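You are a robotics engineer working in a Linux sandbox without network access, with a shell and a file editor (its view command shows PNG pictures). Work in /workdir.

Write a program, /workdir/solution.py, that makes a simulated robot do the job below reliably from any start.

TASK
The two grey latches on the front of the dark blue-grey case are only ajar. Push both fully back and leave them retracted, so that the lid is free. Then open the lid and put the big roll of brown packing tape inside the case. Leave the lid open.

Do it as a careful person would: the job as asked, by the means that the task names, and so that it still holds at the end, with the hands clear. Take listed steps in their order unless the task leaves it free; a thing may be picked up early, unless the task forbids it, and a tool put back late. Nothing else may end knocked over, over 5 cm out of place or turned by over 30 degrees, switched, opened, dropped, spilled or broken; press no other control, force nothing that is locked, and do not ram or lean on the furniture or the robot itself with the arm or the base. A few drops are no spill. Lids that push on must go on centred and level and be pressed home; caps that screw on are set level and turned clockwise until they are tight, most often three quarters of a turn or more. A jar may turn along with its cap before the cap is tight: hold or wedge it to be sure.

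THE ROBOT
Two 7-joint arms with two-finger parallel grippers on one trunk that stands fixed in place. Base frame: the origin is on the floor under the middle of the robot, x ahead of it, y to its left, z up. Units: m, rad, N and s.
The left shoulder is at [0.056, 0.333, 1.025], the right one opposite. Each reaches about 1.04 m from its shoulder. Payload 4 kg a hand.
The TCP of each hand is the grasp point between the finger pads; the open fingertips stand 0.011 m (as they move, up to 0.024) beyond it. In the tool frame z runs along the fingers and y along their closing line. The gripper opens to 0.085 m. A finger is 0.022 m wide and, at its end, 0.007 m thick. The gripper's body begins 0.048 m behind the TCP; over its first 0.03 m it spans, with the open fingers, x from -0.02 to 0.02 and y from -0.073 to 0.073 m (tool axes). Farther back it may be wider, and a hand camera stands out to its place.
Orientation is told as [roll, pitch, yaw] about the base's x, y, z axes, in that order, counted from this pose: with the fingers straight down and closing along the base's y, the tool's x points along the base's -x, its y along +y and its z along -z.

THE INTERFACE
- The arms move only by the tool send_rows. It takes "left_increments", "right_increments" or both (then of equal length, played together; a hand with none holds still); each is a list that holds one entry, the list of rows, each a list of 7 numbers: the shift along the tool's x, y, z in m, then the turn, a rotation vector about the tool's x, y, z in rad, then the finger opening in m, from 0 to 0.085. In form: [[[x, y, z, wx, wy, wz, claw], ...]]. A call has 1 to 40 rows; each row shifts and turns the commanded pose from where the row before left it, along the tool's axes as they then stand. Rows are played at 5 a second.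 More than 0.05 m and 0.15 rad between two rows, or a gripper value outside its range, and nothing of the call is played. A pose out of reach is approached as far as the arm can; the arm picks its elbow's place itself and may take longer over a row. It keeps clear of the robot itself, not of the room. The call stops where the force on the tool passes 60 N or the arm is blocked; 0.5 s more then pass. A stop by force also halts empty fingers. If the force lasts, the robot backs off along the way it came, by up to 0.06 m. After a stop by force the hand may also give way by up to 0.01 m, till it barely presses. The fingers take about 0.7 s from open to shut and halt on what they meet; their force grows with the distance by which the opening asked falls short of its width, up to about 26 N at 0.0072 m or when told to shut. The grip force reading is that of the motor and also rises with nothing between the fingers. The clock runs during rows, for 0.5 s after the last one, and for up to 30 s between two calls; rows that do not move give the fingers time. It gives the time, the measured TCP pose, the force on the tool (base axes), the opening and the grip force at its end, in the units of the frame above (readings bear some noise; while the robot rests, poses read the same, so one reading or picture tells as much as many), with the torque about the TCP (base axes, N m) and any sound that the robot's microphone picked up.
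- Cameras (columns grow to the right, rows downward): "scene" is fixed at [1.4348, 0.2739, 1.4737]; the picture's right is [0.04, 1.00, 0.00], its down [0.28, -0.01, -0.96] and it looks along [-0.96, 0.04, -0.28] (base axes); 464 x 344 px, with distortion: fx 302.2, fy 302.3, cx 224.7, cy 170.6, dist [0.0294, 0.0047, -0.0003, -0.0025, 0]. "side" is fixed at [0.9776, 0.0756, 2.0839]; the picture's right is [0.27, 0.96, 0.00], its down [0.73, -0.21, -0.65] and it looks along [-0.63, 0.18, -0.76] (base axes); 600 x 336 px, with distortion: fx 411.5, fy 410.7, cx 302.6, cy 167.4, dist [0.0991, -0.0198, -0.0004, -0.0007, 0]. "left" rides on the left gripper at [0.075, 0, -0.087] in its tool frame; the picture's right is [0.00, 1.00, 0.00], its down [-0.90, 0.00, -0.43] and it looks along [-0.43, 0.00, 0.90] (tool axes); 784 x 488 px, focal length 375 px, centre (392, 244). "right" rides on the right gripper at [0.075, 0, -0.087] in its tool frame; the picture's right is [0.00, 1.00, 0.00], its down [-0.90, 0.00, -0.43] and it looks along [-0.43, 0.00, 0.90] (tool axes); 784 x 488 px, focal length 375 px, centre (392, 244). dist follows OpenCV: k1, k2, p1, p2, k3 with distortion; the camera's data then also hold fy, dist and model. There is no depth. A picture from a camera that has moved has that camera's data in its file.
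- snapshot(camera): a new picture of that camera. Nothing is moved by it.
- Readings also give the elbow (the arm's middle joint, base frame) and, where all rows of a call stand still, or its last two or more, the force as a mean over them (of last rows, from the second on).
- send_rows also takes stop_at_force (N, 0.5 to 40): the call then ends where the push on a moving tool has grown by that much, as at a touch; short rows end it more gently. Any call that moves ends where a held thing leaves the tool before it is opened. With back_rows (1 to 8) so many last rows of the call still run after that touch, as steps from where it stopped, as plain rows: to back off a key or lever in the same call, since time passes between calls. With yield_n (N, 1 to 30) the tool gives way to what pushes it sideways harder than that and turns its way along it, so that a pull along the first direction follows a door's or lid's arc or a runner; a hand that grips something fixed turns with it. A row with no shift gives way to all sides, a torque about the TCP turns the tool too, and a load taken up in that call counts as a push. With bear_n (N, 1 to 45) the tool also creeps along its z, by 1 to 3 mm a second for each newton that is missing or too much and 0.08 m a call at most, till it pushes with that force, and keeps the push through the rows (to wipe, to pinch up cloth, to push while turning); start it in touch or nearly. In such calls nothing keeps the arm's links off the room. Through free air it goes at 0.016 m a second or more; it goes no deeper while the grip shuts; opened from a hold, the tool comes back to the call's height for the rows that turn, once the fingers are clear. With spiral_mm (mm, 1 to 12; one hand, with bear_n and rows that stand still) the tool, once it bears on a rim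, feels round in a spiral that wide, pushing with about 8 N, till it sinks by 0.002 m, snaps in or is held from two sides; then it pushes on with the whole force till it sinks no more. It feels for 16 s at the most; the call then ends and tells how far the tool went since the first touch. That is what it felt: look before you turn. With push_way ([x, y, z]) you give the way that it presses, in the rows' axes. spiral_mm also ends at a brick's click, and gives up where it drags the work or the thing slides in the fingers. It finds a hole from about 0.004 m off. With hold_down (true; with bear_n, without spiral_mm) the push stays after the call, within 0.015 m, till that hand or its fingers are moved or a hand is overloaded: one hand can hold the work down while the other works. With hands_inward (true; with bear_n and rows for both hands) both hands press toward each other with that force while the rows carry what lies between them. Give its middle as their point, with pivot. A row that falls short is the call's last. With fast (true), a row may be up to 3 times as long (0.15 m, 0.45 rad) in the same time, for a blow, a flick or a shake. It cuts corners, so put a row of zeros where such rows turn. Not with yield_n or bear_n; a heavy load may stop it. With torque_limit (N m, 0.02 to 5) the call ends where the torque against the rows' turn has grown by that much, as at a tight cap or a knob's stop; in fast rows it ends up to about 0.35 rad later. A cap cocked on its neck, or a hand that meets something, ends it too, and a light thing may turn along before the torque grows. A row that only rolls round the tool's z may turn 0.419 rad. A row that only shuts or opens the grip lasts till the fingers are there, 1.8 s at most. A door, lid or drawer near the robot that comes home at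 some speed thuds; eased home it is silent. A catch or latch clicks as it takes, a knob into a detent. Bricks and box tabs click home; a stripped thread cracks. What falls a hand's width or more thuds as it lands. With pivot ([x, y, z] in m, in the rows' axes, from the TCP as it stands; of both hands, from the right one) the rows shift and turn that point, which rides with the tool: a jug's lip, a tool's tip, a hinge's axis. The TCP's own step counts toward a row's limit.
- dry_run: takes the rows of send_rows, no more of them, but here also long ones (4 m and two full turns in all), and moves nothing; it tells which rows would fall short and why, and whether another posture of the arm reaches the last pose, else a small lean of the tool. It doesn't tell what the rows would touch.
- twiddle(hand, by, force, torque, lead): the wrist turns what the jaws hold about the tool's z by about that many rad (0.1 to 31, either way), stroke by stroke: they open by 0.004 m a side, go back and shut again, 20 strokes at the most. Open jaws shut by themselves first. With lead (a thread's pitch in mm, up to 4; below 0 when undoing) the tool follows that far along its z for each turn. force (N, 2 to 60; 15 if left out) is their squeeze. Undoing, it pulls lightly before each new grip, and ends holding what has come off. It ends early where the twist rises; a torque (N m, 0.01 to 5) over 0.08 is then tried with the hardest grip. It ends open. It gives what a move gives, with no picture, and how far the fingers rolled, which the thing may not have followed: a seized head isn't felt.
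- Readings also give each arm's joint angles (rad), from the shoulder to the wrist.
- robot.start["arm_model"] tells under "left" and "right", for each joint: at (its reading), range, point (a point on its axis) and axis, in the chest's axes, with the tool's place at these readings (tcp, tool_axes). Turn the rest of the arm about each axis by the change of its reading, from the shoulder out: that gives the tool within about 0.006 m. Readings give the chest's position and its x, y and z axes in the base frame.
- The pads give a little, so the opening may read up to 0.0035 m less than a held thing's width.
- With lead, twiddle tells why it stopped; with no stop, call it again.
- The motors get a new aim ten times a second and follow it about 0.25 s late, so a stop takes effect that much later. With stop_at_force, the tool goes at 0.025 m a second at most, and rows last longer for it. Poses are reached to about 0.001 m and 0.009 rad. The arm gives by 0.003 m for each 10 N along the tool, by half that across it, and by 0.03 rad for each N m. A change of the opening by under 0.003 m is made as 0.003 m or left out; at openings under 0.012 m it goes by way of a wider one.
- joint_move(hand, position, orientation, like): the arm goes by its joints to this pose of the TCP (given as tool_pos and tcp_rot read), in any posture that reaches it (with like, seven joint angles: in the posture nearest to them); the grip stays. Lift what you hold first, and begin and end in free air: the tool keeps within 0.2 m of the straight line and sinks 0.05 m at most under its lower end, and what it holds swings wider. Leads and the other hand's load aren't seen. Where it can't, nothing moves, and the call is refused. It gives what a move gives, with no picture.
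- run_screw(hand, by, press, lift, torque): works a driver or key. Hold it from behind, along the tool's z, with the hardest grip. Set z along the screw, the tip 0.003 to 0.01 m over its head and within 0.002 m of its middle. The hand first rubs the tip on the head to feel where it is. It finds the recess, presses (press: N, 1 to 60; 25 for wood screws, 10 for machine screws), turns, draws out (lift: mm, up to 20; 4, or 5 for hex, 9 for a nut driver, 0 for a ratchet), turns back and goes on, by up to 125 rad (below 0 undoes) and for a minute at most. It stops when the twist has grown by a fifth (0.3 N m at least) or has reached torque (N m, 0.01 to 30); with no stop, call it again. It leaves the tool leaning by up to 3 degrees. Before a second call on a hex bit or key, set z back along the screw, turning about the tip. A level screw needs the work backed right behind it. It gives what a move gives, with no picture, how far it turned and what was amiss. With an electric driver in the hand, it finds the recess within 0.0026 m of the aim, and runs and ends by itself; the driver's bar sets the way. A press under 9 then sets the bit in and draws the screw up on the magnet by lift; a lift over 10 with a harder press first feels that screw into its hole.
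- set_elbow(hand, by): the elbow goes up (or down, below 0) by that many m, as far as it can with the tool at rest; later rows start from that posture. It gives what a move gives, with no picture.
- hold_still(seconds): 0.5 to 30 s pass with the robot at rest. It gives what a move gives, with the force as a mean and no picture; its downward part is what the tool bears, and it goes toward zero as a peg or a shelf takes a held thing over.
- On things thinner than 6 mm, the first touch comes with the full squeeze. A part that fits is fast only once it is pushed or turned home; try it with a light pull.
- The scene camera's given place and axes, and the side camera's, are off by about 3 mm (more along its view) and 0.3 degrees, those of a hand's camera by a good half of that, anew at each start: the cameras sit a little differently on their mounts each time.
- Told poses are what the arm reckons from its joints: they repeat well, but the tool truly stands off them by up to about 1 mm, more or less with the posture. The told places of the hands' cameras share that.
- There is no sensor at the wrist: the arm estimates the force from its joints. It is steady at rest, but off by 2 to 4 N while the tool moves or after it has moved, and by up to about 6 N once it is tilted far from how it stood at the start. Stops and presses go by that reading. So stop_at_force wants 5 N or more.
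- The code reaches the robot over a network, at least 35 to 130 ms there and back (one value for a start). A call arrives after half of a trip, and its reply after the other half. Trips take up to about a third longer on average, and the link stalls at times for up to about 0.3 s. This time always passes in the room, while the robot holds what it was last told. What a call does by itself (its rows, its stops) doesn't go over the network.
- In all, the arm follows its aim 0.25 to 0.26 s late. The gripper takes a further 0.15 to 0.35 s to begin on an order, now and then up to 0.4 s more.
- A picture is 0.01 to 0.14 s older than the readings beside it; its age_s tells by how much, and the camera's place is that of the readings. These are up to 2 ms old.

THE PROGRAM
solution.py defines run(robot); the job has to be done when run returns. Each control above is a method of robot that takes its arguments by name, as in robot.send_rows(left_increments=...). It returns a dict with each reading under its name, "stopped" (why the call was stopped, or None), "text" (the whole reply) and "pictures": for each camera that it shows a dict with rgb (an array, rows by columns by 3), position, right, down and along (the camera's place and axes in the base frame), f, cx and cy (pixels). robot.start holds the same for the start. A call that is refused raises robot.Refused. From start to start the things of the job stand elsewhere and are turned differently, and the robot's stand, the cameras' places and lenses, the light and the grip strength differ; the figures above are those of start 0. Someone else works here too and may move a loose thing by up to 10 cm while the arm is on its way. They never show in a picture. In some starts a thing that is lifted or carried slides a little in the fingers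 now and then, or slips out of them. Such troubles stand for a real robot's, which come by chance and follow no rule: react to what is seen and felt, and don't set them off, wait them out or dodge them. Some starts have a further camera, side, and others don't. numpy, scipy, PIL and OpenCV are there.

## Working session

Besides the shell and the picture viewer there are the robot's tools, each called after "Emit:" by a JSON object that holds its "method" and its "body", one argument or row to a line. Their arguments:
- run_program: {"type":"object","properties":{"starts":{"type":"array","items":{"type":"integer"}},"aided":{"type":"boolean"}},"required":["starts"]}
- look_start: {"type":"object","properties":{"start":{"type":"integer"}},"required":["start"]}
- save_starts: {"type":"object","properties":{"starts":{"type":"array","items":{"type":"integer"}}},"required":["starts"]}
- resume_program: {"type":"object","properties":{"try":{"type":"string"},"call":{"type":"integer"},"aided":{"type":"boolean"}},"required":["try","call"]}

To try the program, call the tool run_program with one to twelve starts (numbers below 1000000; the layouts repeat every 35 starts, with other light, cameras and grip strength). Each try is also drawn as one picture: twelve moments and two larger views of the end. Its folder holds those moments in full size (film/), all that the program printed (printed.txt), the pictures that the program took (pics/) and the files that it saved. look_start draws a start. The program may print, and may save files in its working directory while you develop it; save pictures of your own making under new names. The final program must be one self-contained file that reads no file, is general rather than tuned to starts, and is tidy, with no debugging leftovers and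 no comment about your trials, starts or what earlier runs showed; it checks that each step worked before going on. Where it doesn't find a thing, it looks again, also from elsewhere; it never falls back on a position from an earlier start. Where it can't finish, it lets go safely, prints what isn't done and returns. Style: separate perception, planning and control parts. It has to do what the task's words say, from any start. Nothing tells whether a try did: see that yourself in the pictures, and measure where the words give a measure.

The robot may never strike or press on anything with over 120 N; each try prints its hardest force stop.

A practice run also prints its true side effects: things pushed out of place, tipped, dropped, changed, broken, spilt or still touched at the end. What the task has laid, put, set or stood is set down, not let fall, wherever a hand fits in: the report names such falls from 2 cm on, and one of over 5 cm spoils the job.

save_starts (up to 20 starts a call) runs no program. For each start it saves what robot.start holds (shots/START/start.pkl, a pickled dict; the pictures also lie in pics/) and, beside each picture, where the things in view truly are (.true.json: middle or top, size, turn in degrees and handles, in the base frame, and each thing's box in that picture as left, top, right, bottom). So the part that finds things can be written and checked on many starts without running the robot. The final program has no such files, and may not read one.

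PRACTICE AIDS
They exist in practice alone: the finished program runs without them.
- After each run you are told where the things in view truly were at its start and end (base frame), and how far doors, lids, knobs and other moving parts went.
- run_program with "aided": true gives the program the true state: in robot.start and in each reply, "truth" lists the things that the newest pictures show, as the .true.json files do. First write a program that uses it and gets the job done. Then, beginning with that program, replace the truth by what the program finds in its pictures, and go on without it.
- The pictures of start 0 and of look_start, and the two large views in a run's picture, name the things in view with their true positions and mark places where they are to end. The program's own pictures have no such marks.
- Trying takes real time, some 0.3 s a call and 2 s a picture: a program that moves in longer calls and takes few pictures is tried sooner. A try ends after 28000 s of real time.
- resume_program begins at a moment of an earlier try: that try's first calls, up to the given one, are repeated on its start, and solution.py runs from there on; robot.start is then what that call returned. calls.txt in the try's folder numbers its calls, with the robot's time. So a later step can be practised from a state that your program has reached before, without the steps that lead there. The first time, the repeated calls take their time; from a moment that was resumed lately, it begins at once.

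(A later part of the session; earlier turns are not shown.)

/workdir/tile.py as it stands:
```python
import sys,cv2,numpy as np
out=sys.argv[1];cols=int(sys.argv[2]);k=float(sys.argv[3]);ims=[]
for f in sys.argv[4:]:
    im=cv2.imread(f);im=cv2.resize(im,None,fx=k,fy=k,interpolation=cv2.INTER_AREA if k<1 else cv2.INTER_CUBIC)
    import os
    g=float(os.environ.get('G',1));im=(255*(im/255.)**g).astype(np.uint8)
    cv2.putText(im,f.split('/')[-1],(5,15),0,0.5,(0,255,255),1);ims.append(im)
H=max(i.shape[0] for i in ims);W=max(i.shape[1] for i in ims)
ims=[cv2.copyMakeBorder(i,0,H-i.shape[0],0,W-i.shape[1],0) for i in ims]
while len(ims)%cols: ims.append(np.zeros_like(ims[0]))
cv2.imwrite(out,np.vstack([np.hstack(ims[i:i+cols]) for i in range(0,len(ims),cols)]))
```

Emit:
{"method": "run_program", "body": {
  "starts": [50,51,52,53,54,55,56,57,58,59,60,61]
}}

```text
start 50: the program ran to its end; ended at 227 s after 111 calls; force stops 0; side effects: none; picture: runs/020_start50/film.png
truly, at the start (base frame, m): left transit case latch middle [0.631, 0.243, 1.035], turned to 25.0 degrees (shut 0.0, open 80.0); right transit case latch middle [0.89, 0.217, 1.035], turned to 25.0 degrees (shut 0.0, open 80.0); transit case lid middle [0.776, 0.381, 1.102], turned to -0.0 degrees (shut 0.0, open 105.0); packing tape roll middle [0.841, -0.023, 0.824], turned -20.0 degrees; transit case middle [0.775, 0.375, 0.925], turned -6.0 degrees
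truly, at the end (base frame, m): left transit case latch middle [0.631, 0.239, 1.016], turned to 80.0 degrees (shut 0.0, open 80.0); right transit case latch middle [0.889, 0.213, 1.016], turned to 80.0 degrees (shut 0.0, open 80.0); transit case lid middle [0.798, 0.601, 1.168], turned to 105.0 degrees (shut 0.0, open 105.0); packing tape roll middle [0.834, 0.42, 0.832], turned -45.0 degrees; transit case middle [0.775, 0.375, 0.925], turned -6.0 degrees
truly, parts that move: left transit case latch turns from 0 (shut) to 80 (open) degrees: 25 at the start, 25 to 80 on the way, 80 at the end; right transit case latch turns from 0 (shut) to 80 (open) degrees: 25 at the start, 25 to 80 on the way, 80 at the end; transit case lid turns from 0 (shut) to 105 (open) degrees: -0 at the start, -0 to 105 on the way, 105 at the end
t0 463 r 0.29 0.06    L-0.13 25: 0.79 (0.38)measure True (0.7758 0.3820 354.20 lid 0)
t20 147 r 0.62 0.52  ev 0.71 lid 0   L-0.13 25: 0.77 (0.33)   L-0.13 80: 0.79 (0.28)latch True (0.7758 0.3820 354.17 lid 0)
t35 31 l 1.53 0.84  ev 0.70 lid 0   L+0.13 25: 0.72 (0.35)   L+0.13 75: 0.77 (0.28)latch True (0.7758 0.3821 354.10 lid 0)
t65 516 l 0.95 0.19  ev 0.58 lid 0 ev 0.81 lid 105roll [ 0.84  -0.023  0.824]
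t97 0 [] t97 831 r 1.56 1.15 pick True w 0.0218
 ev 0.80 lid 105 set 2 roll [0.749 0.1   0.824]
t144 97 l 1.27 0.86 pick False w 0.0522
roll [0.75  0.003 0.824]
t178 186 l 1.34 1.05 pick True w 0.0211
 ev 0.73 lid 105 set 0 roll None
Done: both latches are retracted, the lid is open and the roll is in the case.
cpu 34

start 51: the program ran to its end; ended at 161 s after 78 calls; force stops 0; side effects: none; picture: runs/020_start51/film.png
truly, at the start (base frame, m): left transit case latch middle [0.525, -0.268, 1.035], turned to 25.0 degrees (shut 0.0, open 80.0); right transit case latch middle [0.709, -0.452, 1.035], turned to 25.0 degrees (shut 0.0, open 80.0); transit case lid middle [0.725, -0.252, 1.102], turned to -0.0 degrees (shut 0.0, open 105.0); packing tape roll middle [0.594, -0.543, 0.824], turned 33.0 degrees; transit case middle [0.72, -0.257, 0.925], turned -45.0 degrees
truly, at the end (base frame, m): left transit case latch middle [0.523, -0.27, 1.016], turned to 80.0 degrees (shut 0.0, open 80.0); right transit case latch middle [0.707, -0.454, 1.016], turned to 80.0 degrees (shut 0.0, open 80.0); transit case lid middle [0.881, -0.095, 1.168], turned to 105.0 degrees (shut 0.0, open 105.0); packing tape roll middle [0.71, -0.233, 0.832], turned 96.0 degrees; transit case middle [0.72, -0.257, 0.925], turned -45.0 degrees
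truly, parts that move: left transit case latch turns from 0 (shut) to 80 (open) degrees: 25 at the start, 25 to 80 on the way, 80 at the end; right transit case latch turns from 0 (shut) to 80 (open) degrees: 25 at the start, 25 to 80 on the way, 80 at the end; transit case lid turns from 0 (shut) to 105 (open) degrees: -0 at the start, -0 to 105 on the way, 105 at the end
t0 371 r 0.23 0.09    L-0.13 25: 0.94 (0.56)measure True (0.7268 -0.2508 314.99 lid 0)
t20 97 r 0.73 0.63  ev 0.70 lid 0   L-0.13 20: 0.89 (0.45)   L-0.13 75: 0.86 (0.36)latch True (0.7271 -0.2510 314.97 lid 0)
t37 80 r 0.59 0.52  ev 0.75 lid 0   L+0.13 25: 0.67 (0.15)   L+0.13 75: 0.65 (0.28)latch True (0.7270 -0.2511 314.97 lid 0)
t49 261 l 1.36 0.21  ev 0.62 lid 0 ev 0.84 lid 105roll [ 0.594 -0.541  0.824]
t94 490 r 0.63 0.44 pick False w 0.0520
roll [ 0.65  -0.616  0.824]
t116 525 r 0.87 0.83 pick True w 0.0208
 ev 0.83 lid 105 set 1 roll None
Done: both latches are retracted, the lid is open and the roll is in the case.
cpu 30

start 52: the program ran to its end; ended at 130 s after 64 calls; force stops 0; side effects: none; picture: runs/020_start52/film.png
truly, at the start (base frame, m): left transit case latch middle [0.561, -0.28, 1.035], turned to 25.0 degrees (shut 0.0, open 80.0); right transit case latch middle [0.745, -0.464, 1.035], turned to 25.0 degrees (shut 0.0, open 80.0); transit case lid middle [0.761, -0.264, 1.102], turned to -0.0 degrees (shut 0.0, open 105.0); packing tape roll middle [0.592, -0.455, 0.824], turned -145.0 degrees; transit case middle [0.756, -0.269, 0.925], turned -45.0 degrees
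truly, at the end (base frame, m): left transit case latch middle [0.559, -0.282, 1.016], turned to 80.0 degrees (shut 0.0, open 80.0); right transit case latch middle [0.743, -0.466, 1.016], turned to 80.0 degrees (shut 0.0, open 80.0); transit case lid middle [0.917, -0.108, 1.168], turned to 105.0 degrees (shut 0.0, open 105.0); packing tape roll middle [0.773, -0.176, 0.832], turned -119.0 degrees; transit case middle [0.756, -0.269, 0.925], turned -45.0 degrees
truly, parts that move: left transit case latch turns from 0 (shut) to 80 (open) degrees: 25 at the start, 25 to 80 on the way, 80 at the end; right transit case latch turns from 0 (shut) to 80 (open) degrees: 25 at the start, 25 to 80 on the way, 80 at the end; transit case lid turns from 0 (shut) to 105 (open) degrees: -0 at the start, -0 to 105 on the way, 105 at the end
t0 345 r 0.16 0.08    L-0.13 25: 0.95 (0.61)measure True (0.7615 -0.2634 314.88 lid 0)
t13 98 r 0.81 0.63  ev 0.70 lid 0   L-0.13 25: 0.71 (0.16)   L-0.13 80: 0.63 (0.13)latch True (0.7611 -0.2624 314.91 lid 0)
t32 73 r 0.60 0.52  ev 0.66 lid 0   L+0.13 25: 0.72 (0.23)   L+0.13 75: 0.80 (0.35)latch True (0.7613 -0.2634 314.96 lid 0)
t44 263 l 1.46 0.15  ev 0.59 lid 0 ev 0.83 lid 105roll [ 0.592 -0.454  0.824]
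t89 225 r 0.95 0.73 pick True w 0.0209
 ev 0.81 lid 105  t121 to lower False place 6.5 err [0. 0. 0.] F [0.8, -0.9, -2.1] w 0.000 stopped in row 4 (right hand): the held thing left ['heard: thud']
roll None
Done: both latches are retracted, the lid is open and the roll is in the case.
cpu 20

start 53: the program ran to its end; ended at 185 s after 93 calls; force stops 0; side effects: none; picture: runs/020_start53/film.png
truly, at the start (base frame, m): left transit case latch middle [0.57, -0.059, 1.035], turned to 25.0 degrees (shut 0.0, open 80.0); right transit case latch middle [0.83, -0.066, 1.035], turned to 25.0 degrees (shut 0.0, open 80.0); transit case lid middle [0.704, 0.089, 1.102], turned to -0.0 degrees (shut 0.0, open 105.0); packing tape roll middle [0.904, -0.244, 0.824], turned -74.0 degrees; transit case middle [0.704, 0.083, 0.925], turned -2.0 degrees; parts bin middle [0.7, 0.4, 0.9], turned 90.0 degrees; parts carton middle [0.73, 0.4, 0.874], turned 91.0 degrees; parts carton middle [0.73, 0.322, 0.862], turned 90.0 degrees
truly, at the end (base frame, m): left transit case latch middle [0.57, -0.063, 1.016], turned to 80.0 degrees (shut 0.0, open 80.0); right transit case latch middle [0.83, -0.07, 1.016], turned to 80.0 degrees (shut 0.0, open 80.0); transit case lid middle [0.71, 0.311, 1.168], turned to 105.0 degrees (shut 0.0, open 105.0); packing tape roll middle [0.65, 0.136, 0.832], turned -58.0 degrees; transit case middle [0.704, 0.083, 0.925], turned -2.0 degrees
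truly, parts that move: left transit case latch turns from 0 (shut) to 80 (open) degrees: 25 at the start, 25 to 80 on the way, 80 at the end; right transit case latch turns from 0 (shut) to 80 (open) degrees: 25 at the start, 25 to 80 on the way, 80 at the end; transit case lid turns from 0 (shut) to 105 (open) degrees: -0 at the start, -0 to 105 on the way, 105 at the end
t0 341 r 0.19 0.04    L-0.13 25: 0.78 (0.36)measure True (0.7046 0.0884 -1.88 lid 0)
t16 119 r 0.78 0.52  ev 0.68 lid 0   L-0.13 25: 0.68 (0.28)   L-0.13 80: 0.64 (0.27)latch True (0.7050 0.0900 -1.75 lid 0)
t36 45 r 0.90 0.73  ev 0.63 lid 0   L+0.13 25: 0.93 (0.68)   L+0.13 80: 0.87 (0.57)latch True (0.7039 0.0899 -1.73 lid 0)
t48 912 l 0.81 0.04   REFUSED it found no way there; nothing moved
  HOP left failed want [ 1.165  1.07   0.845  0.361  0.62   1.111 -0.922] have [ 0.335  0.801  0.531  0.593  0.468  1.295 -1.241] None
 ev 0.56 lid 0 ev 0.81 lid 105roll [ 0.904 -0.241  0.824]
t92 0 [] t92 450 r 1.54 1.13 pick True w 0.0228
 ev 0.78 lid 105 set -0 roll [ 0.647 -0.191  0.824]
t139 101 r 1.43 1.21 pick True w 0.0216
 ev 0.75 lid 105 set 0 roll None
Done: both latches are retracted, the lid is open and the roll is in the case.
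cpu 31

start 54: the program ran to its end; ended at 148 s after 68 calls; force stops 0; side effects: none; picture: runs/020_start54/film.png
truly, at the start (base frame, m): left transit case latch middle [0.531, -0.203, 1.035], turned to 25.0 degrees (shut 0.0, open 80.0); right transit case latch middle [0.715, -0.387, 1.035], turned to 25.0 degrees (shut 0.0, open 80.0); transit case lid middle [0.73, -0.187, 1.102], turned to -0.0 degrees (shut 0.0, open 105.0); packing tape roll middle [0.651, -0.424, 0.824], turned 42.0 degrees; transit case middle [0.726, -0.192, 0.925], turned -45.0 degrees; insulating tape middle [0.512, -0.583, 0.809], turned -45.0 degrees
truly, at the end (base frame, m): left transit case latch middle [0.529, -0.205, 1.016], turned to 80.0 degrees (shut 0.0, open 80.0); right transit case latch middle [0.713, -0.389, 1.016], turned to 80.0 degrees (shut 0.0, open 80.0); transit case lid middle [0.887, -0.03, 1.168], turned to 105.0 degrees (shut 0.0, open 105.0); packing tape roll middle [0.726, -0.115, 0.832], turned 69.0 degrees; transit case middle [0.726, -0.192, 0.925], turned -45.0 degrees
truly, parts that move: left transit case latch turns from 0 (shut) to 80 (open) degrees: 25 at the start, 25 to 80 on the way, 80 at the end; right transit case latch turns from 0 (shut) to 80 (open) degrees: 25 at the start, 25 to 80 on the way, 80 at the end; transit case lid turns from 0 (shut) to 105 (open) degrees: -0 at the start, -0 to 105 on the way, 105 at the end
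t0 391 r 0.25 0.12    L-0.13 25: 0.97 (0.62)measure True (0.7314 -0.1876 314.81 lid 0)
t14 122 r 0.82 0.63  ev 0.64 lid 0   L-0.13 25: 0.71 (0.08)   L-0.13 80: 0.66 (0.18)latch True (0.7312 -0.1853 314.86 lid 0)
t32 81 r 0.59 0.52  ev 0.68 lid 0   L+0.13 25: 0.79 (0.28)   L+0.13 80: 0.73 (0.17)latch True (0.7314 -0.1858 314.90 lid 0)
t44 355 l 1.26 0.08  ev 0.46 lid 0 ev 0.81 lid 105roll [ 0.651 -0.422  0.824]
t98 192 r 1.26 0.75 pick True w 0.0200
 ev 0.80 lid 105 set 1 roll None
Done: both latches are retracted, the lid is open and the roll is in the case.
cpu 28

start 55: the program ran to its end; ended at 191 s after 91 calls; force stops 0; side effects: none; picture: runs/020_start55/film.png
truly, at the start (base frame, m): left transit case latch middle [0.52, -0.321, 1.035], turned to 25.0 degrees (shut 0.0, open 80.0); right transit case latch middle [0.704, -0.505, 1.035], turned to 25.0 degrees (shut 0.0, open 80.0); transit case lid middle [0.72, -0.305, 1.102], turned to -0.0 degrees (shut 0.0, open 105.0); packing tape roll middle [0.481, -0.502, 0.824], turned -54.0 degrees; transit case middle [0.715, -0.31, 0.925], turned -45.0 degrees
truly, at the end (base frame, m): left transit case latch middle [0.518, -0.324, 1.016], turned to 80.0 degrees (shut 0.0, open 80.0); right transit case latch middle [0.702, -0.507, 1.016], turned to 80.0 degrees (shut 0.0, open 80.0); transit case lid middle [0.876, -0.149, 1.168], turned to 105.0 degrees (shut 0.0, open 105.0); packing tape roll middle [0.551, -0.451, 0.857], turned 78.0 degrees; transit case middle [0.715, -0.31, 0.925], turned -45.0 degrees
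truly, parts that move: left transit case latch turns from 0 (shut) to 80 (open) degrees: 25 at the start, 25 to 80 on the way, 80 at the end; right transit case latch turns from 0 (shut) to 80 (open) degrees: 25 at the start, 25 to 80 on the way, 80 at the end; transit case lid turns from 0 (shut) to 105 (open) degrees: -0 at the start, -0 to 105 on the way, 105 at the end
t0 347 r 0.23 0.09    L-0.13 25: 0.94 (0.52)measure True (0.7203 -0.3036 314.98 lid 0)
t20 90 r 0.74 0.63  ev 0.70 lid 0   L-0.13 20: 0.96 (0.54)   L-0.13 75: 0.86 (0.43)latch True (0.7200 -0.3038 315.07 lid 0)
t36 70 r 0.60 0.52  ev 0.71 lid 0   L+0.13 25: 0.66 (0.23)   L+0.13 80: 0.65 (0.32)latch True (0.7200 -0.3038 315.06 lid 0)
t49 152 l 1.39 0.15   HOP left failed want [ 0.851 -0.637  0.797  0.485  0.643  1.424  0.016] have [ 0.693 -0.513  1.37   0.503 -0.086  1.37   0.208] None
 ev 0.59 lid 0 ev 0.85 lid 105roll [ 0.48  -0.501  0.824]
t96 514 r 0.83 0.64 pick True w 0.0208
  t125 to over False place 4.5 err [0. 0. 0.] F [-0.3, -3.5, -1.7] w 0.000 stopped in row 12 (right hand): the held thing lef ['heard: thud']
t137 301 r 0.22 0.09 t146 309 r 0.19 0.11 t150 309 l 0.33 0.18 t158 120 r 0.15 0.04 t168 356 r 0.14 0.04 t173 23 l 0.82 0.68 Not done: the roll was not found.
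cpu 28

start 56: the program ran to its end; ended at 147 s after 69 calls; force stops 0; side effects: none; picture: runs/020_start56/film.png
truly, at the start (base frame, m): left transit case latch middle [0.534, -0.378, 1.035], turned to 25.0 degrees (shut 0.0, open 80.0); right transit case latch middle [0.718, -0.562, 1.035], turned to 25.0 degrees (shut 0.0, open 80.0); transit case lid middle [0.733, -0.363, 1.102], turned to -0.0 degrees (shut 0.0, open 105.0); packing tape roll middle [0.621, -0.614, 0.824], turned 76.0 degrees; transit case middle [0.729, -0.367, 0.925], turned -45.0 degrees
truly, at the end (base frame, m): left transit case latch middle [0.531, -0.38, 1.016], turned to 80.0 degrees (shut 0.0, open 80.0); right transit case latch middle [0.715, -0.564, 1.016], turned to 80.0 degrees (shut 0.0, open 80.0); transit case lid middle [0.89, -0.206, 1.168], turned to 105.0 degrees (shut 0.0, open 105.0); packing tape roll middle [0.708, -0.27, 0.832], turned 118.0 degrees; transit case middle [0.729, -0.367, 0.925], turned -45.0 degrees
truly, parts that move: left transit case latch turns from 0 (shut) to 80 (open) degrees: 25 at the start, 25 to 80 on the way, 80 at the end; right transit case latch turns from 0 (shut) to 80 (open) degrees: 25 at the start, 25 to 80 on the way, 80 at the end; transit case lid turns from 0 (shut) to 105 (open) degrees: -0 at the start, -0 to 105 on the way, 105 at the end
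t0 352 r 0.09 0.04    L-0.13 20: 0.81 (0.32)measure True (0.7326 -0.3619 315.03 lid 0)
t14 81 r 0.82 0.52  ev 0.74 lid 0   L-0.13 25: 0.78 (0.24)   L-0.13 75: 0.73 (0.26)latch True (0.7355 -0.3602 315.01 lid 0)
t35 71 r 0.65 0.52  ev 0.74 lid 0   L+0.13 25: 0.72 (0.24)   L+0.13 75: 0.74 (0.28)latch True (0.7357 -0.3601 315.06 lid 0)
t49 79 l 1.56 0.29  ev 0.72 lid 0 ev 0.84 lid 105roll [ 0.623 -0.611  0.824]
t93 275 r 0.83 0.52 pick True w 0.0195
 ev 0.80 lid 105 set -0 roll None
Done: both latches are retracted, the lid is open and the roll is in the case.
cpu 22

start 57: the program ran to its end; ended at 149 s after 70 calls; force stops 0; side effects: none; picture: runs/020_start57/film.png
truly, at the start (base frame, m): left transit case latch middle [0.555, -0.221, 1.035], turned to 25.0 degrees (shut 0.0, open 80.0); right transit case latch middle [0.729, -0.414, 1.035], turned to 25.0 degrees (shut 0.0, open 80.0); transit case lid middle [0.754, -0.216, 1.102], turned to -0.0 degrees (shut 0.0, open 105.0); packing tape roll middle [0.31, -0.507, 0.824], turned 101.0 degrees; transit case middle [0.75, -0.22, 0.925], turned -48.0 degrees
truly, at the end (base frame, m): left transit case latch middle [0.552, -0.224, 1.016], turned to 80.0 degrees (shut 0.0, open 80.0); right transit case latch middle [0.727, -0.416, 1.016], turned to 80.0 degrees (shut 0.0, open 80.0); transit case lid middle [0.918, -0.066, 1.168], turned to 105.0 degrees (shut 0.0, open 105.0); packing tape roll middle [0.702, -0.188, 0.832], turned 124.0 degrees; transit case middle [0.75, -0.22, 0.925], turned -48.0 degrees
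truly, parts that move: left transit case latch turns from 0 (shut) to 80 (open) degrees: 25 at the start, 25 to 80 on the way, 80 at the end; right transit case latch turns from 0 (shut) to 80 (open) degrees: 25 at the start, 25 to 80 on the way, 80 at the end; transit case lid turns from 0 (shut) to 105 (open) degrees: -0 at the start, -0 to 105 on the way, 105 at the end
t0 392 r 0.27 0.12    L-0.13 25: 1.03 (0.61)measure True (0.7552 -0.2139 312.15 lid 0)
t15 120 r 0.87 0.63  ev 0.71 lid 0   L-0.13 25: 0.74 (0.14)   L-0.13 80: 0.69 (0.24)latch True (0.7553 -0.2154 312.21 lid 0)
t34 82 r 0.59 0.52  ev 0.70 lid 0   L+0.13 25: 0.79 (0.25)   L+0.13 75: 0.74 (0.20)latch True (0.7556 -0.2159 312.06 lid 0)
t46 302 l 1.44 0.15   REFUSED it found no way there; nothing moved
  HOP left failed want [-0.05   0.07  -0.54   1.92   2.065  1.367 -1.807] have [-0.77   0.047 -0.515  1.709  1.379  1.531 -1.93 ] None
 ev 0.52 lid 0 ev 0.79 lid 105roll [ 0.311 -0.506  0.824]
t94 218 r 1.01 0.60 pick True w 0.0207
 ev 0.80 lid 105  t132 to lower True place 8 err [0. 1. 3.] F [1.8, 0.3, -0.2] w 0.021  []
 set 1 roll None
Done: both latches are retracted, the lid is open and the roll is in the case.
cpu 26

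start 58: the program ran to its end; ended at 146 s after 66 calls; force stops 0; side effects: none; picture: runs/020_start58/film.png
truly, at the start (base frame, m): left transit case latch middle [0.468, 0.492, 1.035], turned to 25.0 degrees (shut 0.0, open 80.0); right transit case latch middle [0.647, 0.68, 1.035], turned to 25.0 degrees (shut 0.0, open 80.0); transit case lid middle [0.448, 0.691, 1.102], turned to -0.0 degrees (shut 0.0, open 105.0); packing tape roll middle [0.684, 0.095, 0.824], turned -174.0 degrees; transit case middle [0.452, 0.686, 0.925], turned 46.0 degrees; parts carton middle [0.147, 0.885, 0.862], turned 135.0 degrees; parts bin middle [0.071, 0.919, 0.9], turned 135.0 degrees; parts carton middle [0.092, 0.94, 0.874], turned 136.0 degrees; parts carton middle [0.037, 0.996, 0.88], turned 136.0 degrees
truly, at the end (base frame, m): left transit case latch middle [0.471, 0.489, 1.016], turned to 80.0 degrees (shut 0.0, open 80.0); right transit case latch middle [0.65, 0.678, 1.016], turned to 80.0 degrees (shut 0.0, open 80.0); transit case lid middle [0.287, 0.843, 1.168], turned to 105.0 degrees (shut 0.0, open 105.0); packing tape roll middle [0.55, 0.704, 0.865], turned 119.0 degrees; transit case middle [0.452, 0.686, 0.925], turned 46.0 degrees
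truly, parts that move: left transit case latch turns from 0 (shut) to 80 (open) degrees: 25 at the start, 25 to 80 on the way, 80 at the end; right transit case latch turns from 0 (shut) to 80 (open) degrees: 25 at the start, 25 to 80 on the way, 80 at the end; transit case lid turns from 0 (shut) to 105 (open) degrees: -0 at the start, -0 to 105 on the way, 105 at the end
t0 163 r 0.41 0.22    L-0.13 20: 0.63 (0.29)measure True (0.4457 0.6910 46.49 lid 0)
t21 90 l 1.15 0.91  ev 0.79 lid 0   L-0.13 20: 0.93 (0.72)   L-0.13 75: 0.93 (0.60)latch True (0.4457 0.6907 46.43 lid 0)
t47 36 l 1.26 0.84  ev 0.77 lid 0   L+0.13 25: 0.78 (0.38)   L+0.13 75: 0.86 (0.35)latch True (0.4457 0.6907 46.44 lid 0)
t60 1120 l 0.90 0.11  ev 0.75 lid 0 ev 0.85 lid 105roll [0.682 0.091 0.824]
t100 712 l 0.98 0.64 pick True w 0.0196
  t137 to over False place 5.5 err [0. 0. 0.] F [0.4, 1.4, 0.0] w 0.000 stopped in row 30 (left hand): the held thing left ['heard: thud']
roll None
Done: both latches are retracted, the lid is open and the roll is in the case.
cpu 31

start 59: the program ran to its end; ended at 149 s after 70 calls; force stops 0; side effects: none; picture: runs/020_start59/film.png
truly, at the start (base frame, m): left transit case latch middle [0.612, -0.177, 1.035], turned to 25.0 degrees (shut 0.0, open 80.0); right transit case latch middle [0.811, -0.344, 1.035], turned to 25.0 degrees (shut 0.0, open 80.0); transit case lid middle [0.809, -0.144, 1.102], turned to -0.0 degrees (shut 0.0, open 105.0); packing tape roll middle [0.504, -0.4, 0.824], turned 166.0 degrees; transit case middle [0.805, -0.149, 0.925], turned -40.0 degrees; insulating tape middle [0.559, -0.559, 0.809], turned -45.0 degrees
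truly, at the end (base frame, m): left transit case latch middle [0.609, -0.18, 1.016], turned to 80.0 degrees (shut 0.0, open 80.0); right transit case latch middle [0.808, -0.347, 1.016], turned to 80.0 degrees (shut 0.0, open 80.0); transit case lid middle [0.952, 0.025, 1.168], turned to 105.0 degrees (shut 0.0, open 105.0); packing tape roll middle [0.761, -0.074, 0.832], turned 179.0 degrees; transit case middle [0.805, -0.149, 0.925], turned -40.0 degrees
truly, parts that move: left transit case latch turns from 0 (shut) to 80 (open) degrees: 25 at the start, 25 to 80 on the way, 80 at the end; right transit case latch turns from 0 (shut) to 80 (open) degrees: 25 at the start, 25 to 80 on the way, 80 at the end; transit case lid turns from 0 (shut) to 105 (open) degrees: -0 at the start, -0 to 105 on the way, 105 at the end
t0 390 r 0.13 0.06    L-0.13 25: 0.92 (0.70)measure True (0.8103 -0.1436 320.00 lid 0)
t14 124 r 0.76 0.52  ev 0.70 lid 0   L-0.13 25: 0.74 (0.19)   L-0.13 80: 0.68 (0.17)latch True (0.8109 -0.1432 320.09 lid 0)
t33 69 r 0.64 0.52  ev 0.68 lid 0   L+0.13 25: 0.75 (0.27)   L+0.13 75: 0.69 (0.17)latch True (0.8112 -0.1437 319.88 lid 0)
t47 326 l 1.43 0.15  ev 0.56 lid 0 ev 0.77 lid 105roll [ 0.505 -0.399  0.824]
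t91 57 r 1.82 1.18 pick True w 0.0205
 ev 0.82 lid 105 set 3 roll None
Done: both latches are retracted, the lid is open and the roll is in the case.
cpu 21

start 60: the program ran to its end; ended at 138 s after 68 calls; force stops 0; side effects: none; picture: runs/020_start60/film.png
truly, at the start (base frame, m): left transit case latch middle [0.518, -0.324, 1.035], turned to 25.0 degrees (shut 0.0, open 80.0); right transit case latch middle [0.702, -0.508, 1.035], turned to 25.0 degrees (shut 0.0, open 80.0); transit case lid middle [0.717, -0.308, 1.102], turned to -0.0 degrees (shut 0.0, open 105.0); packing tape roll middle [0.398, -0.366, 0.824], turned 106.0 degrees; transit case middle [0.712, -0.313, 0.925], turned -45.0 degrees
truly, at the end (base frame, m): left transit case latch middle [0.515, -0.326, 1.016], turned to 80.0 degrees (shut 0.0, open 80.0); right transit case latch middle [0.699, -0.51, 1.016], turned to 80.0 degrees (shut 0.0, open 80.0); transit case lid middle [0.873, -0.151, 1.168], turned to 105.0 degrees (shut 0.0, open 105.0); packing tape roll middle [0.69, -0.217, 0.832], turned 148.0 degrees; transit case middle [0.712, -0.313, 0.925], turned -45.0 degrees
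truly, parts that move: left transit case latch turns from 0 (shut) to 80 (open) degrees: 25 at the start, 25 to 80 on the way, 80 at the end; right transit case latch turns from 0 (shut) to 80 (open) degrees: 25 at the start, 25 to 80 on the way, 80 at the end; transit case lid turns from 0 (shut) to 105 (open) degrees: -0 at the start, -0 to 105 on the way, 105 at the end
t0 321 r 0.16 0.08    L-0.13 25: 0.90 (0.45)measure True (0.7193 -0.3087 314.64 lid 0)
t13 83 r 0.81 0.63  ev 0.77 lid 0   L-0.13 25: 0.65 (0.12)   L-0.13 80: 0.59 (0.15)latch True (0.7177 -0.3060 314.88 lid 0)
t31 72 r 0.60 0.52  ev 0.70 lid 0   L+0.13 25: 0.73 (0.26)   L+0.13 80: 0.70 (0.25)latch True (0.7181 -0.3072 314.92 lid 0)
t44 144 l 1.48 0.15  ev 0.60 lid 0 ev 0.82 lid 105roll [ 0.399 -0.367  0.824]
t89 238 r 1.18 0.29 pick True w 0.0183
 ev 0.76 lid 105 set 1 roll None
Done: both latches are retracted, the lid is open and the roll is in the case.
cpu 20

start 61: the program ran to its end; ended at 201 s after 97 calls; force stops 0; side effects: none; picture: runs/020_start61/film.png
truly, at the start (base frame, m): left transit case latch middle [0.647, 0.182, 1.035], turned to 25.0 degrees (shut 0.0, open 80.0); right transit case latch middle [0.907, 0.182, 1.035], turned to 25.0 degrees (shut 0.0, open 80.0); transit case lid middle [0.777, 0.334, 1.102], turned to -0.0 degrees (shut 0.0, open 105.0); packing tape roll middle [0.908, 0.079, 0.824], turned -163.0 degrees; transit case middle [0.777, 0.327, 0.925], turned 0.0 degrees
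truly, at the end (base frame, m): left transit case latch middle [0.647, 0.179, 1.016], turned to 80.0 degrees (shut 0.0, open 80.0); right transit case latch middle [0.907, 0.179, 1.016], turned to 80.0 degrees (shut 0.0, open 80.0); transit case lid middle [0.776, 0.556, 1.168], turned to 105.0 degrees (shut 0.0, open 105.0); packing tape roll middle [0.781, 0.377, 0.832], turned -117.0 degrees; transit case middle [0.777, 0.328, 0.925], turned 0.0 degrees
truly, parts that move: left transit case latch turns from 0 (shut) to 80 (open) degrees: 25 at the start, 25 to 80 on the way, 80 at the end; right transit case latch turns from 0 (shut) to 80 (open) degrees: 25 at the start, 25 to 80 on the way, 80 at the end; transit case lid turns from 0 (shut) to 105 (open) degrees: -0 at the start, -0 to 105 on the way, 105 at the end
t0 395 r 0.33 0.24    L-0.13 25: 0.67 (0.23)measure True (0.7767 0.3344 359.86 lid 0)
t16 126 r 0.78 0.52  ev 0.70 lid 0   L-0.13 25: 0.74 (0.30)   L-0.13 75: 0.69 (0.22)latch True (0.7777 0.3350 359.87 lid 0)
t38 17 r 1.98 0.94  ev 0.69 lid 0   L+0.13 25: 0.72 (0.21)   L+0.13 80: 0.64 (0.12)latch True (0.7776 0.3350 359.90 lid 0)
t53 600 l 0.99 0.19   REFUSED it found no way there; nothing moved
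  HOP left failed want [ 0.963  0.712  0.467  0.335  1.156  1.742 -0.81 ] have [-0.592  0.363  0.026  0.801  0.588  1.805 -1.496] None
 ev 0.51 lid 0 ev 0.79 lid 105roll [0.909 0.08  0.824]
t104 0 [] t104 237 r 2.57 1.70 pick True w 0.0237
 ev 0.82 lid 105 set 0 roll [0.727 0.06  0.824]
t145 73 l 1.13 0.92 pick True w 0.0196
 ev 0.78 lid 105 set 2 roll None
Done: both latches are retracted, the lid is open and the roll is in the case.
cpu 39
```

```bash
cd /workdir && ls runs/020_start55/pics/*.png | tail -13 | xargs -n1 basename | tr '\n' ' '; G=0.7 python3 tile.py v/a.png 3 0.62 $(ls runs/020_start55/pics/*.png | tail -10 | head -8) $(ls runs/020_start58/pics/*.png | tail -1)
```

```text
054_side.png 062_right.png 064_right.png 074_scene.png 075_side.png 079_scene.png 080_side.png 085_right.png 088_right.png 094_left.png 100_right.png 104_right.png 110_left.png 
```

View /workdir/v/a.png

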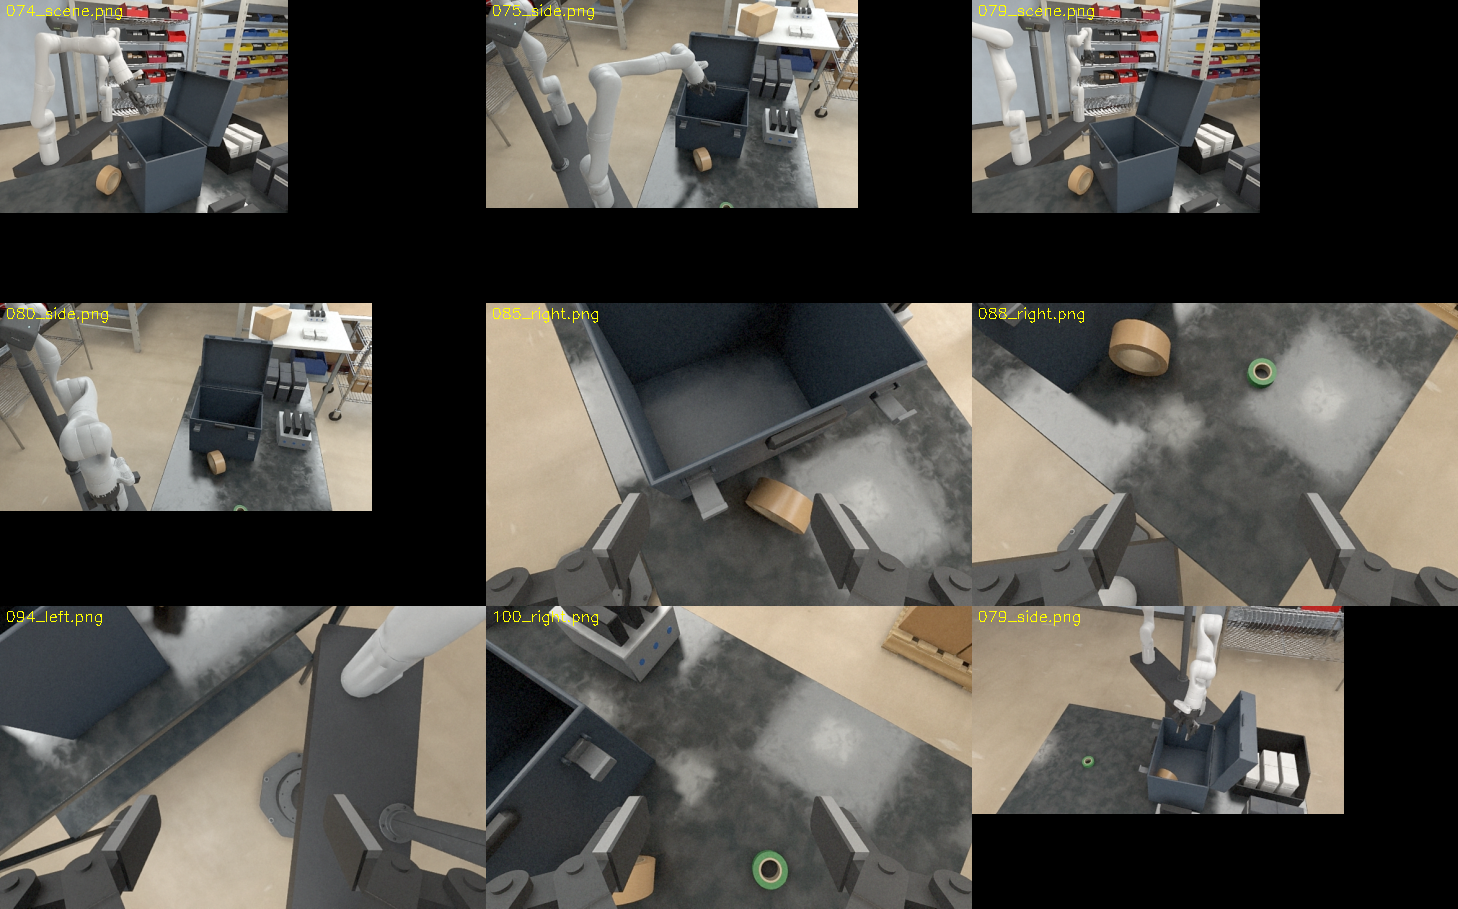

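```bash
cd /workdir; ls; wc -l src/*.py; cat src/a_head.py src/b_cam.py
```

```text
build.sh
c1.py
crop.py
dev_a.py
dev_b.py
dev_c.py
dev_lib.py
dev_trace.py
e1.py
e2.py
e3.py
ev.py
l1.py
l2.py
l3.py
l4.py
l5.py
l6.py
p1.py
pics
probe_lib.py
r1.py
r2.py
r3.py
r4.py
runs
sheet.py
shots
solution.py
src
start0
summ.py
t1.py
t2.py
t3.py
t4.py
t5.py
t6.py
t7.py
tile.py
tr.py
tri.py
v
  199 src/a_head.py
   88 src/b_cam.py
  191 src/c_case.py
  108 src/d_roll.py
   88 src/e_arm.py
  146 src/f_plan.py
  181 src/g_opts.py
  172 src/h_ctl.py
  244 src/i_job.py
 1417 total
"""Retract both latches of the transit case, open its lid and put the roll of tape inside.

Parts: geometry, perception, planning, control, and the task that ties them together.
The case frame has its origin on the floor under the middle of the case, x along the hinge
(to the right, seen from the front), y from the front to the back and z up.
"""
import itertools
from dataclasses import dataclass, replace
from functools import cached_property

import cv2
import numpy as np
from scipy import ndimage
from scipy.spatial.transform import Rotation

# ======================================================================================
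# Geometry: the shapes of the things, and small helpers
# ======================================================================================

HANDS = ("left", "right")
TABLE_Z = 0.80
CASE_HALF_X, CASE_HALF_Y, CASE_WALL = 0.175, 0.135, 0.006
RIM_Z, LID_TOP_Z, CASE_FLOOR_Z = 1.05, 1.12, 0.808
HINGE = np.array([0.0, 0.136, RIM_Z])
LID_STOP = np.radians(105)
LATCH_XS = (-0.13, 0.13)
LATCH_PIVOT = np.array([0.0, -0.136, 1.022])
LATCH_HALF_WIDTH, LATCH_LENGTH, LATCH_DEPTH = 0.015, 0.0445, 0.0145
LATCH_AJAR, LATCH_STOP = np.radians(25), np.radians(80)
KEEPER_UNDERSIDE_Z = 1.051
ROLL_OUTER, ROLL_INNER, ROLL_HEIGHT = 0.057, 0.038, 0.048

X_AXIS, Y_AXIS, Z_AXIS = np.eye(3)
TOOL_DOWN = np.diag([-1.0, 1.0, -1.0])


def unit(v):
    v = np.asarray(v, float)
    return v / np.linalg.norm(v, axis=-1, keepdims=True)


def rotation(axis, angle):
    return cv2.Rodrigues(np.asarray(axis, float) * angle)[0]


def tool_axes(z, x_hint):
    """Axes of a tool that points along z, with its x as near to x_hint as can be."""
    z = unit(z)
    x = unit(x_hint - z * np.dot(x_hint, z))
    return np.column_stack([x, np.cross(z, x), z])


def heading(angle):
    return np.stack([np.cos(angle), np.sin(angle), 0.0 * angle], -1)


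def circle(radius, count, z=0.0):
    return radius * heading(np.arange(count) * 2 * np.pi / count) + z * Z_AXIS


def swung(points, angle, pivot):
    """Points turned by angle about a line along x through pivot."""
    return (np.asarray(points) - pivot) @ rotation(X_AXIS, angle).T + pivot


@dataclass(frozen=True)
class Pose:
    p: np.ndarray
    R: np.ndarray

    def shifted(self, by):
        return Pose(self.p + by, self.R)

    def backed(self, by):
        return Pose(self.p - by * self.R[:, 2], self.R)

    def with_lid(self, angle):
        """This pose (case frame) carried along by the lid as it opens by angle."""
        return Pose(swung(self.p, -angle, HINGE), rotation(X_AXIS, -angle) @ self.R)


@dataclass(frozen=True)
class Case:
    x: float
    y: float
    yaw: float
    lid: float = 0.0

    @property
    def R(self):
        return rotation(Z_AXIS, self.yaw)

    @property
    def origin(self):
        return np.array([self.x, self.y, 0.0])

    def to_base(self, points):
        return np.asarray(points) @ self.R.T + self.origin

    def to_local(self, points):
        return (np.asarray(points) - self.origin) @ self.R

    def place(self, pose):
        return Pose(self.to_base(pose.p), self.R @ pose.R)


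@dataclass(frozen=True)
class Roll:
    """The middle of the roll of tape; with a tilt of a right angle it stands on its tread."""
    x: float
    y: float
    z: float
    yaw: float = 0.0
    tilt: float = 0.0

    @property
    def R(self):
        return rotation(Z_AXIS, self.yaw) @ rotation(X_AXIS, self.tilt)

    @property
    def origin(self):
        return np.array([self.x, self.y, self.z])


@dataclass(frozen=True)
class Box:
    """A box in the case frame, perhaps swung about a line along x."""
    low: tuple
    high: tuple
    angle: float = 0.0
    pivot: tuple = (0.0, 0.0, 0.0)

    def own(self, points):
        return swung(points, -self.angle, self.pivot) if self.angle else np.asarray(points)

    def distance(self, points):
        middle, half = np.add(self.low, self.high) / 2, np.subtract(self.high, self.low) / 2
        d = np.abs(self.own(points) - middle) - half
        return np.linalg.norm(np.maximum(d, 0), axis=-1) + np.minimum(d.max(-1), 0)

    def blocks(self, eye, points, shrink=0.0025):
        """Whether the box stands between the eye and each point."""
        start = self.own(eye)
        step = self.own(points) - start + 1e-9
        shrink = np.minimum(shrink, 0.15 * np.subtract(self.high, self.low))
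        t0, t1 = (self.low + shrink - start) / step, (self.high - shrink - start) / step
        enter, leave = np.minimum(t0, t1).max(-1), np.maximum(t0, t1).min(-1)
        return (enter < leave) & (enter < 1) & (leave > 0)

    def edges(self, spacing, bevel=0.001):
        """Points along the twelve edges, and the edge's direction at each."""
        low, high = np.add(self.low, bevel), np.subtract(self.high, bevel)
        points, directions = [], []
        for axis in range(3):
            others = [a for a in range(3) if a != axis]
            count = int((high[axis] - low[axis]) / spacing)
            for ends in itertools.product((low, high), repeat=2):
                run = np.zeros((count, 3))
                run[:, axis] = np.linspace(low[axis], high[axis], 2 * count + 1)[1::2]
                run[:, others] = ends[0][others[0]], ends[1][others[1]]
                points.append(run)
                directions.append(np.tile(np.eye(3)[axis], (count, 1)))
        return swung(np.vstack(points), self.angle, self.pivot), swung(np.vstack(directions), self.angle, 0.0)


def body_box(top=RIM_Z):
    return Box((-CASE_HALF_X, -CASE_HALF_Y, TABLE_Z), (CASE_HALF_X, CASE_HALF_Y, top))


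def lid_box(angle):
    return Box((-CASE_HALF_X, -CASE_HALF_Y, RIM_Z), (CASE_HALF_X, CASE_HALF_Y, LID_TOP_Z), -angle, HINGE)


def case_boxes(lid):
    return [body_box(), lid_box(lid)] if lid else [body_box(LID_TOP_Z)]


def wall_boxes():
    x, y, t = CASE_HALF_X, CASE_HALF_Y, CASE_WALL
    spans = [(-x, -y, t - x, y), (x - t, -y, x, y), (-x, -y, x, t - y), (-x, y - t, x, y)]
    return [Box((x0, y0, TABLE_Z), (x1, y1, RIM_Z)) for x0, y0, x1, y1 in spans]


def latch_boxes(x, angle):
    """The plate and the hook of the latch at x."""
    def part(out_from, up_from):
        low = LATCH_PIVOT + [x - LATCH_HALF_WIDTH, -LATCH_DEPTH, up_from]
        return Box(low, LATCH_PIVOT + [x + LATCH_HALF_WIDTH, -out_from, LATCH_LENGTH], angle, LATCH_PIVOT)
    return [part(0.0105, -0.003), part(0.0015, LATCH_LENGTH - 0.006)]


def latch_tip(x, angle):
    """The middle of the free edge of a latch's hook."""
    return swung(LATCH_PIVOT + [x, -0.0015, LATCH_LENGTH], angle, LATCH_PIVOT)


class Unfinished(Exception):
    """A step could not be done."""


# ======================================================================================
# Perception
# ======================================================================================

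class Mount:
    """How a camera truly sits, against its told place: a shift and a turn in its own axes."""

    def __init__(self, on_hand):
        self.spread = np.array([0.0025, 0.0025, 0.004, 0.0045, 0.0045, 0.0045]) * (0.55 if on_hand else 1.0)
        self.error = np.zeros(6)


class View:
    """One picture together with the geometry of its camera."""

    def __init__(self, picture, mount):
        self.rgb, self.mount = np.asarray(picture["rgb"]), mount
        self.told_position = np.asarray(picture["position"], float)
        self.told_axes = np.array([picture["right"], picture["down"], picture["along"]], float)
        self.focal = np.array([picture["f"], picture.get("fy", picture["f"])], float)
        self.centre = np.array([picture["cx"], picture["cy"]], float) - 0.5
        self.dist = np.asarray(picture.get("dist", np.zeros(5)), float)
        self.size = np.array(self.rgb.shape[1::-1])
        self.hidden = np.zeros(self.rgb.shape[:2], bool)
        smooth = cv2.GaussianBlur(self.rgb.astype(np.float32), (0, 0), 0.8)
        self.log = np.log(smooth + 12.0)

    @property
    def position(self):
        return self.told_position + self.mount.error[:3] @ self.told_axes

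    @property
    def axes(self):
        return rotation(self.mount.error[3:], -1.0) @ self.told_axes

    @cached_property
    def blemishes(self):
        """Per pixel, from 0 to 1: how unlike the plain, cool grey of the case the picture is."""
        soft = cv2.GaussianBlur(self.log, (0, 0), 1.0)
        slope = np.sqrt((cv2.Sobel(soft, cv2.CV_32F, 1, 0) ** 2 + cv2.Sobel(soft, cv2.CV_32F, 0, 1) ** 2).mean(2)) / 8
        warmth = soft[..., 0] - soft[..., 2]
        return np.maximum(np.clip((slope - 0.008) / 0.02, 0, 1), np.clip((warmth - 0.08) / 0.1, 0, 1))

    @cached_property
    def tan(self):
        """Per pixel, from 0 to 1: how much the picture has of the colour of packing tape."""
        red, green, blue = np.moveaxis(self.log, -1, 0)
        return np.clip((red - blue - 0.05) / 0.35, 0, 1) * np.clip((red - green + 0.05) / 0.05, 0, 1)

    def project(self, points):
        """Pixels of base-frame points, and whether each is in sight."""
        local = (points - self.position) @ self.axes.T
        depth = np.maximum(local[..., 2], 1e-3)
        x, y = local[..., 0] / depth, local[..., 1] / depth
        k1, k2, p1, p2, k3 = self.dist
        r2 = x * x + y * y
        ahead = (local[..., 2] > 0.03) & (r2 < 2.0)
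        r2 = np.minimum(r2, 2.0)
        radial = 1 + r2 * (k1 + r2 * (k2 + r2 * k3))
        u = x * radial + 2 * p1 * x * y + p2 * (r2 + 2 * x * x)
        v = y * radial + 2 * p2 * x * y + p1 * (r2 + 2 * y * y)
        pixels = np.stack([u, v], -1) * self.focal + self.centre
        inside = ahead & np.all((pixels > 2) & (pixels < self.size - 3), -1)
        return pixels, inside & ~self.hidden[self.index(pixels)]

    def index(self, pixels):
        whole = np.clip(np.rint(pixels), 0, self.size - 1).astype(np.intp)
        return whole[..., 1], whole[..., 0]

    def sample(self, image, pixels):
        """Bilinear values of an image with channels at the given pixels."""
        where = [pixels[..., 1], pixels[..., 0]]
        return np.stack([ndimage.map_coordinates(image[..., c], where, order=1, mode="nearest")
                         for c in range(image.shape[2])], -1)

    def rays(self, pixels):
        matrix = np.array([[self.focal[0], 0, self.centre[0]], [0, self.focal[1], self.centre[1]], [0, 0, 1]])
        flat = cv2.undistortPoints(np.asarray(pixels, float).reshape(-1, 1, 2), matrix, self.dist)[:, 0]
        return unit(np.column_stack([flat, np.ones(len(flat))]) @ self.axes)

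    def hide(self, centres, radii):
        """Mark what these balls cover."""
        cols, rows = np.meshgrid(np.arange(1.5, self.size[0], 4), np.arange(1.5, self.size[1], 4))
        offsets = centres - self.position
        along = self.rays(np.column_stack([cols.ravel(), rows.ravel()])) @ offsets.T
        covered = ((along > 0) & ((offsets ** 2).sum(1) - along ** 2 < radii ** 2)).any(1).reshape(cols.shape)
        self.hidden |= cv2.resize(covered.astype(np.uint8), tuple(self.size.tolist()), interpolation=cv2.INTER_NEAREST) > 0
```

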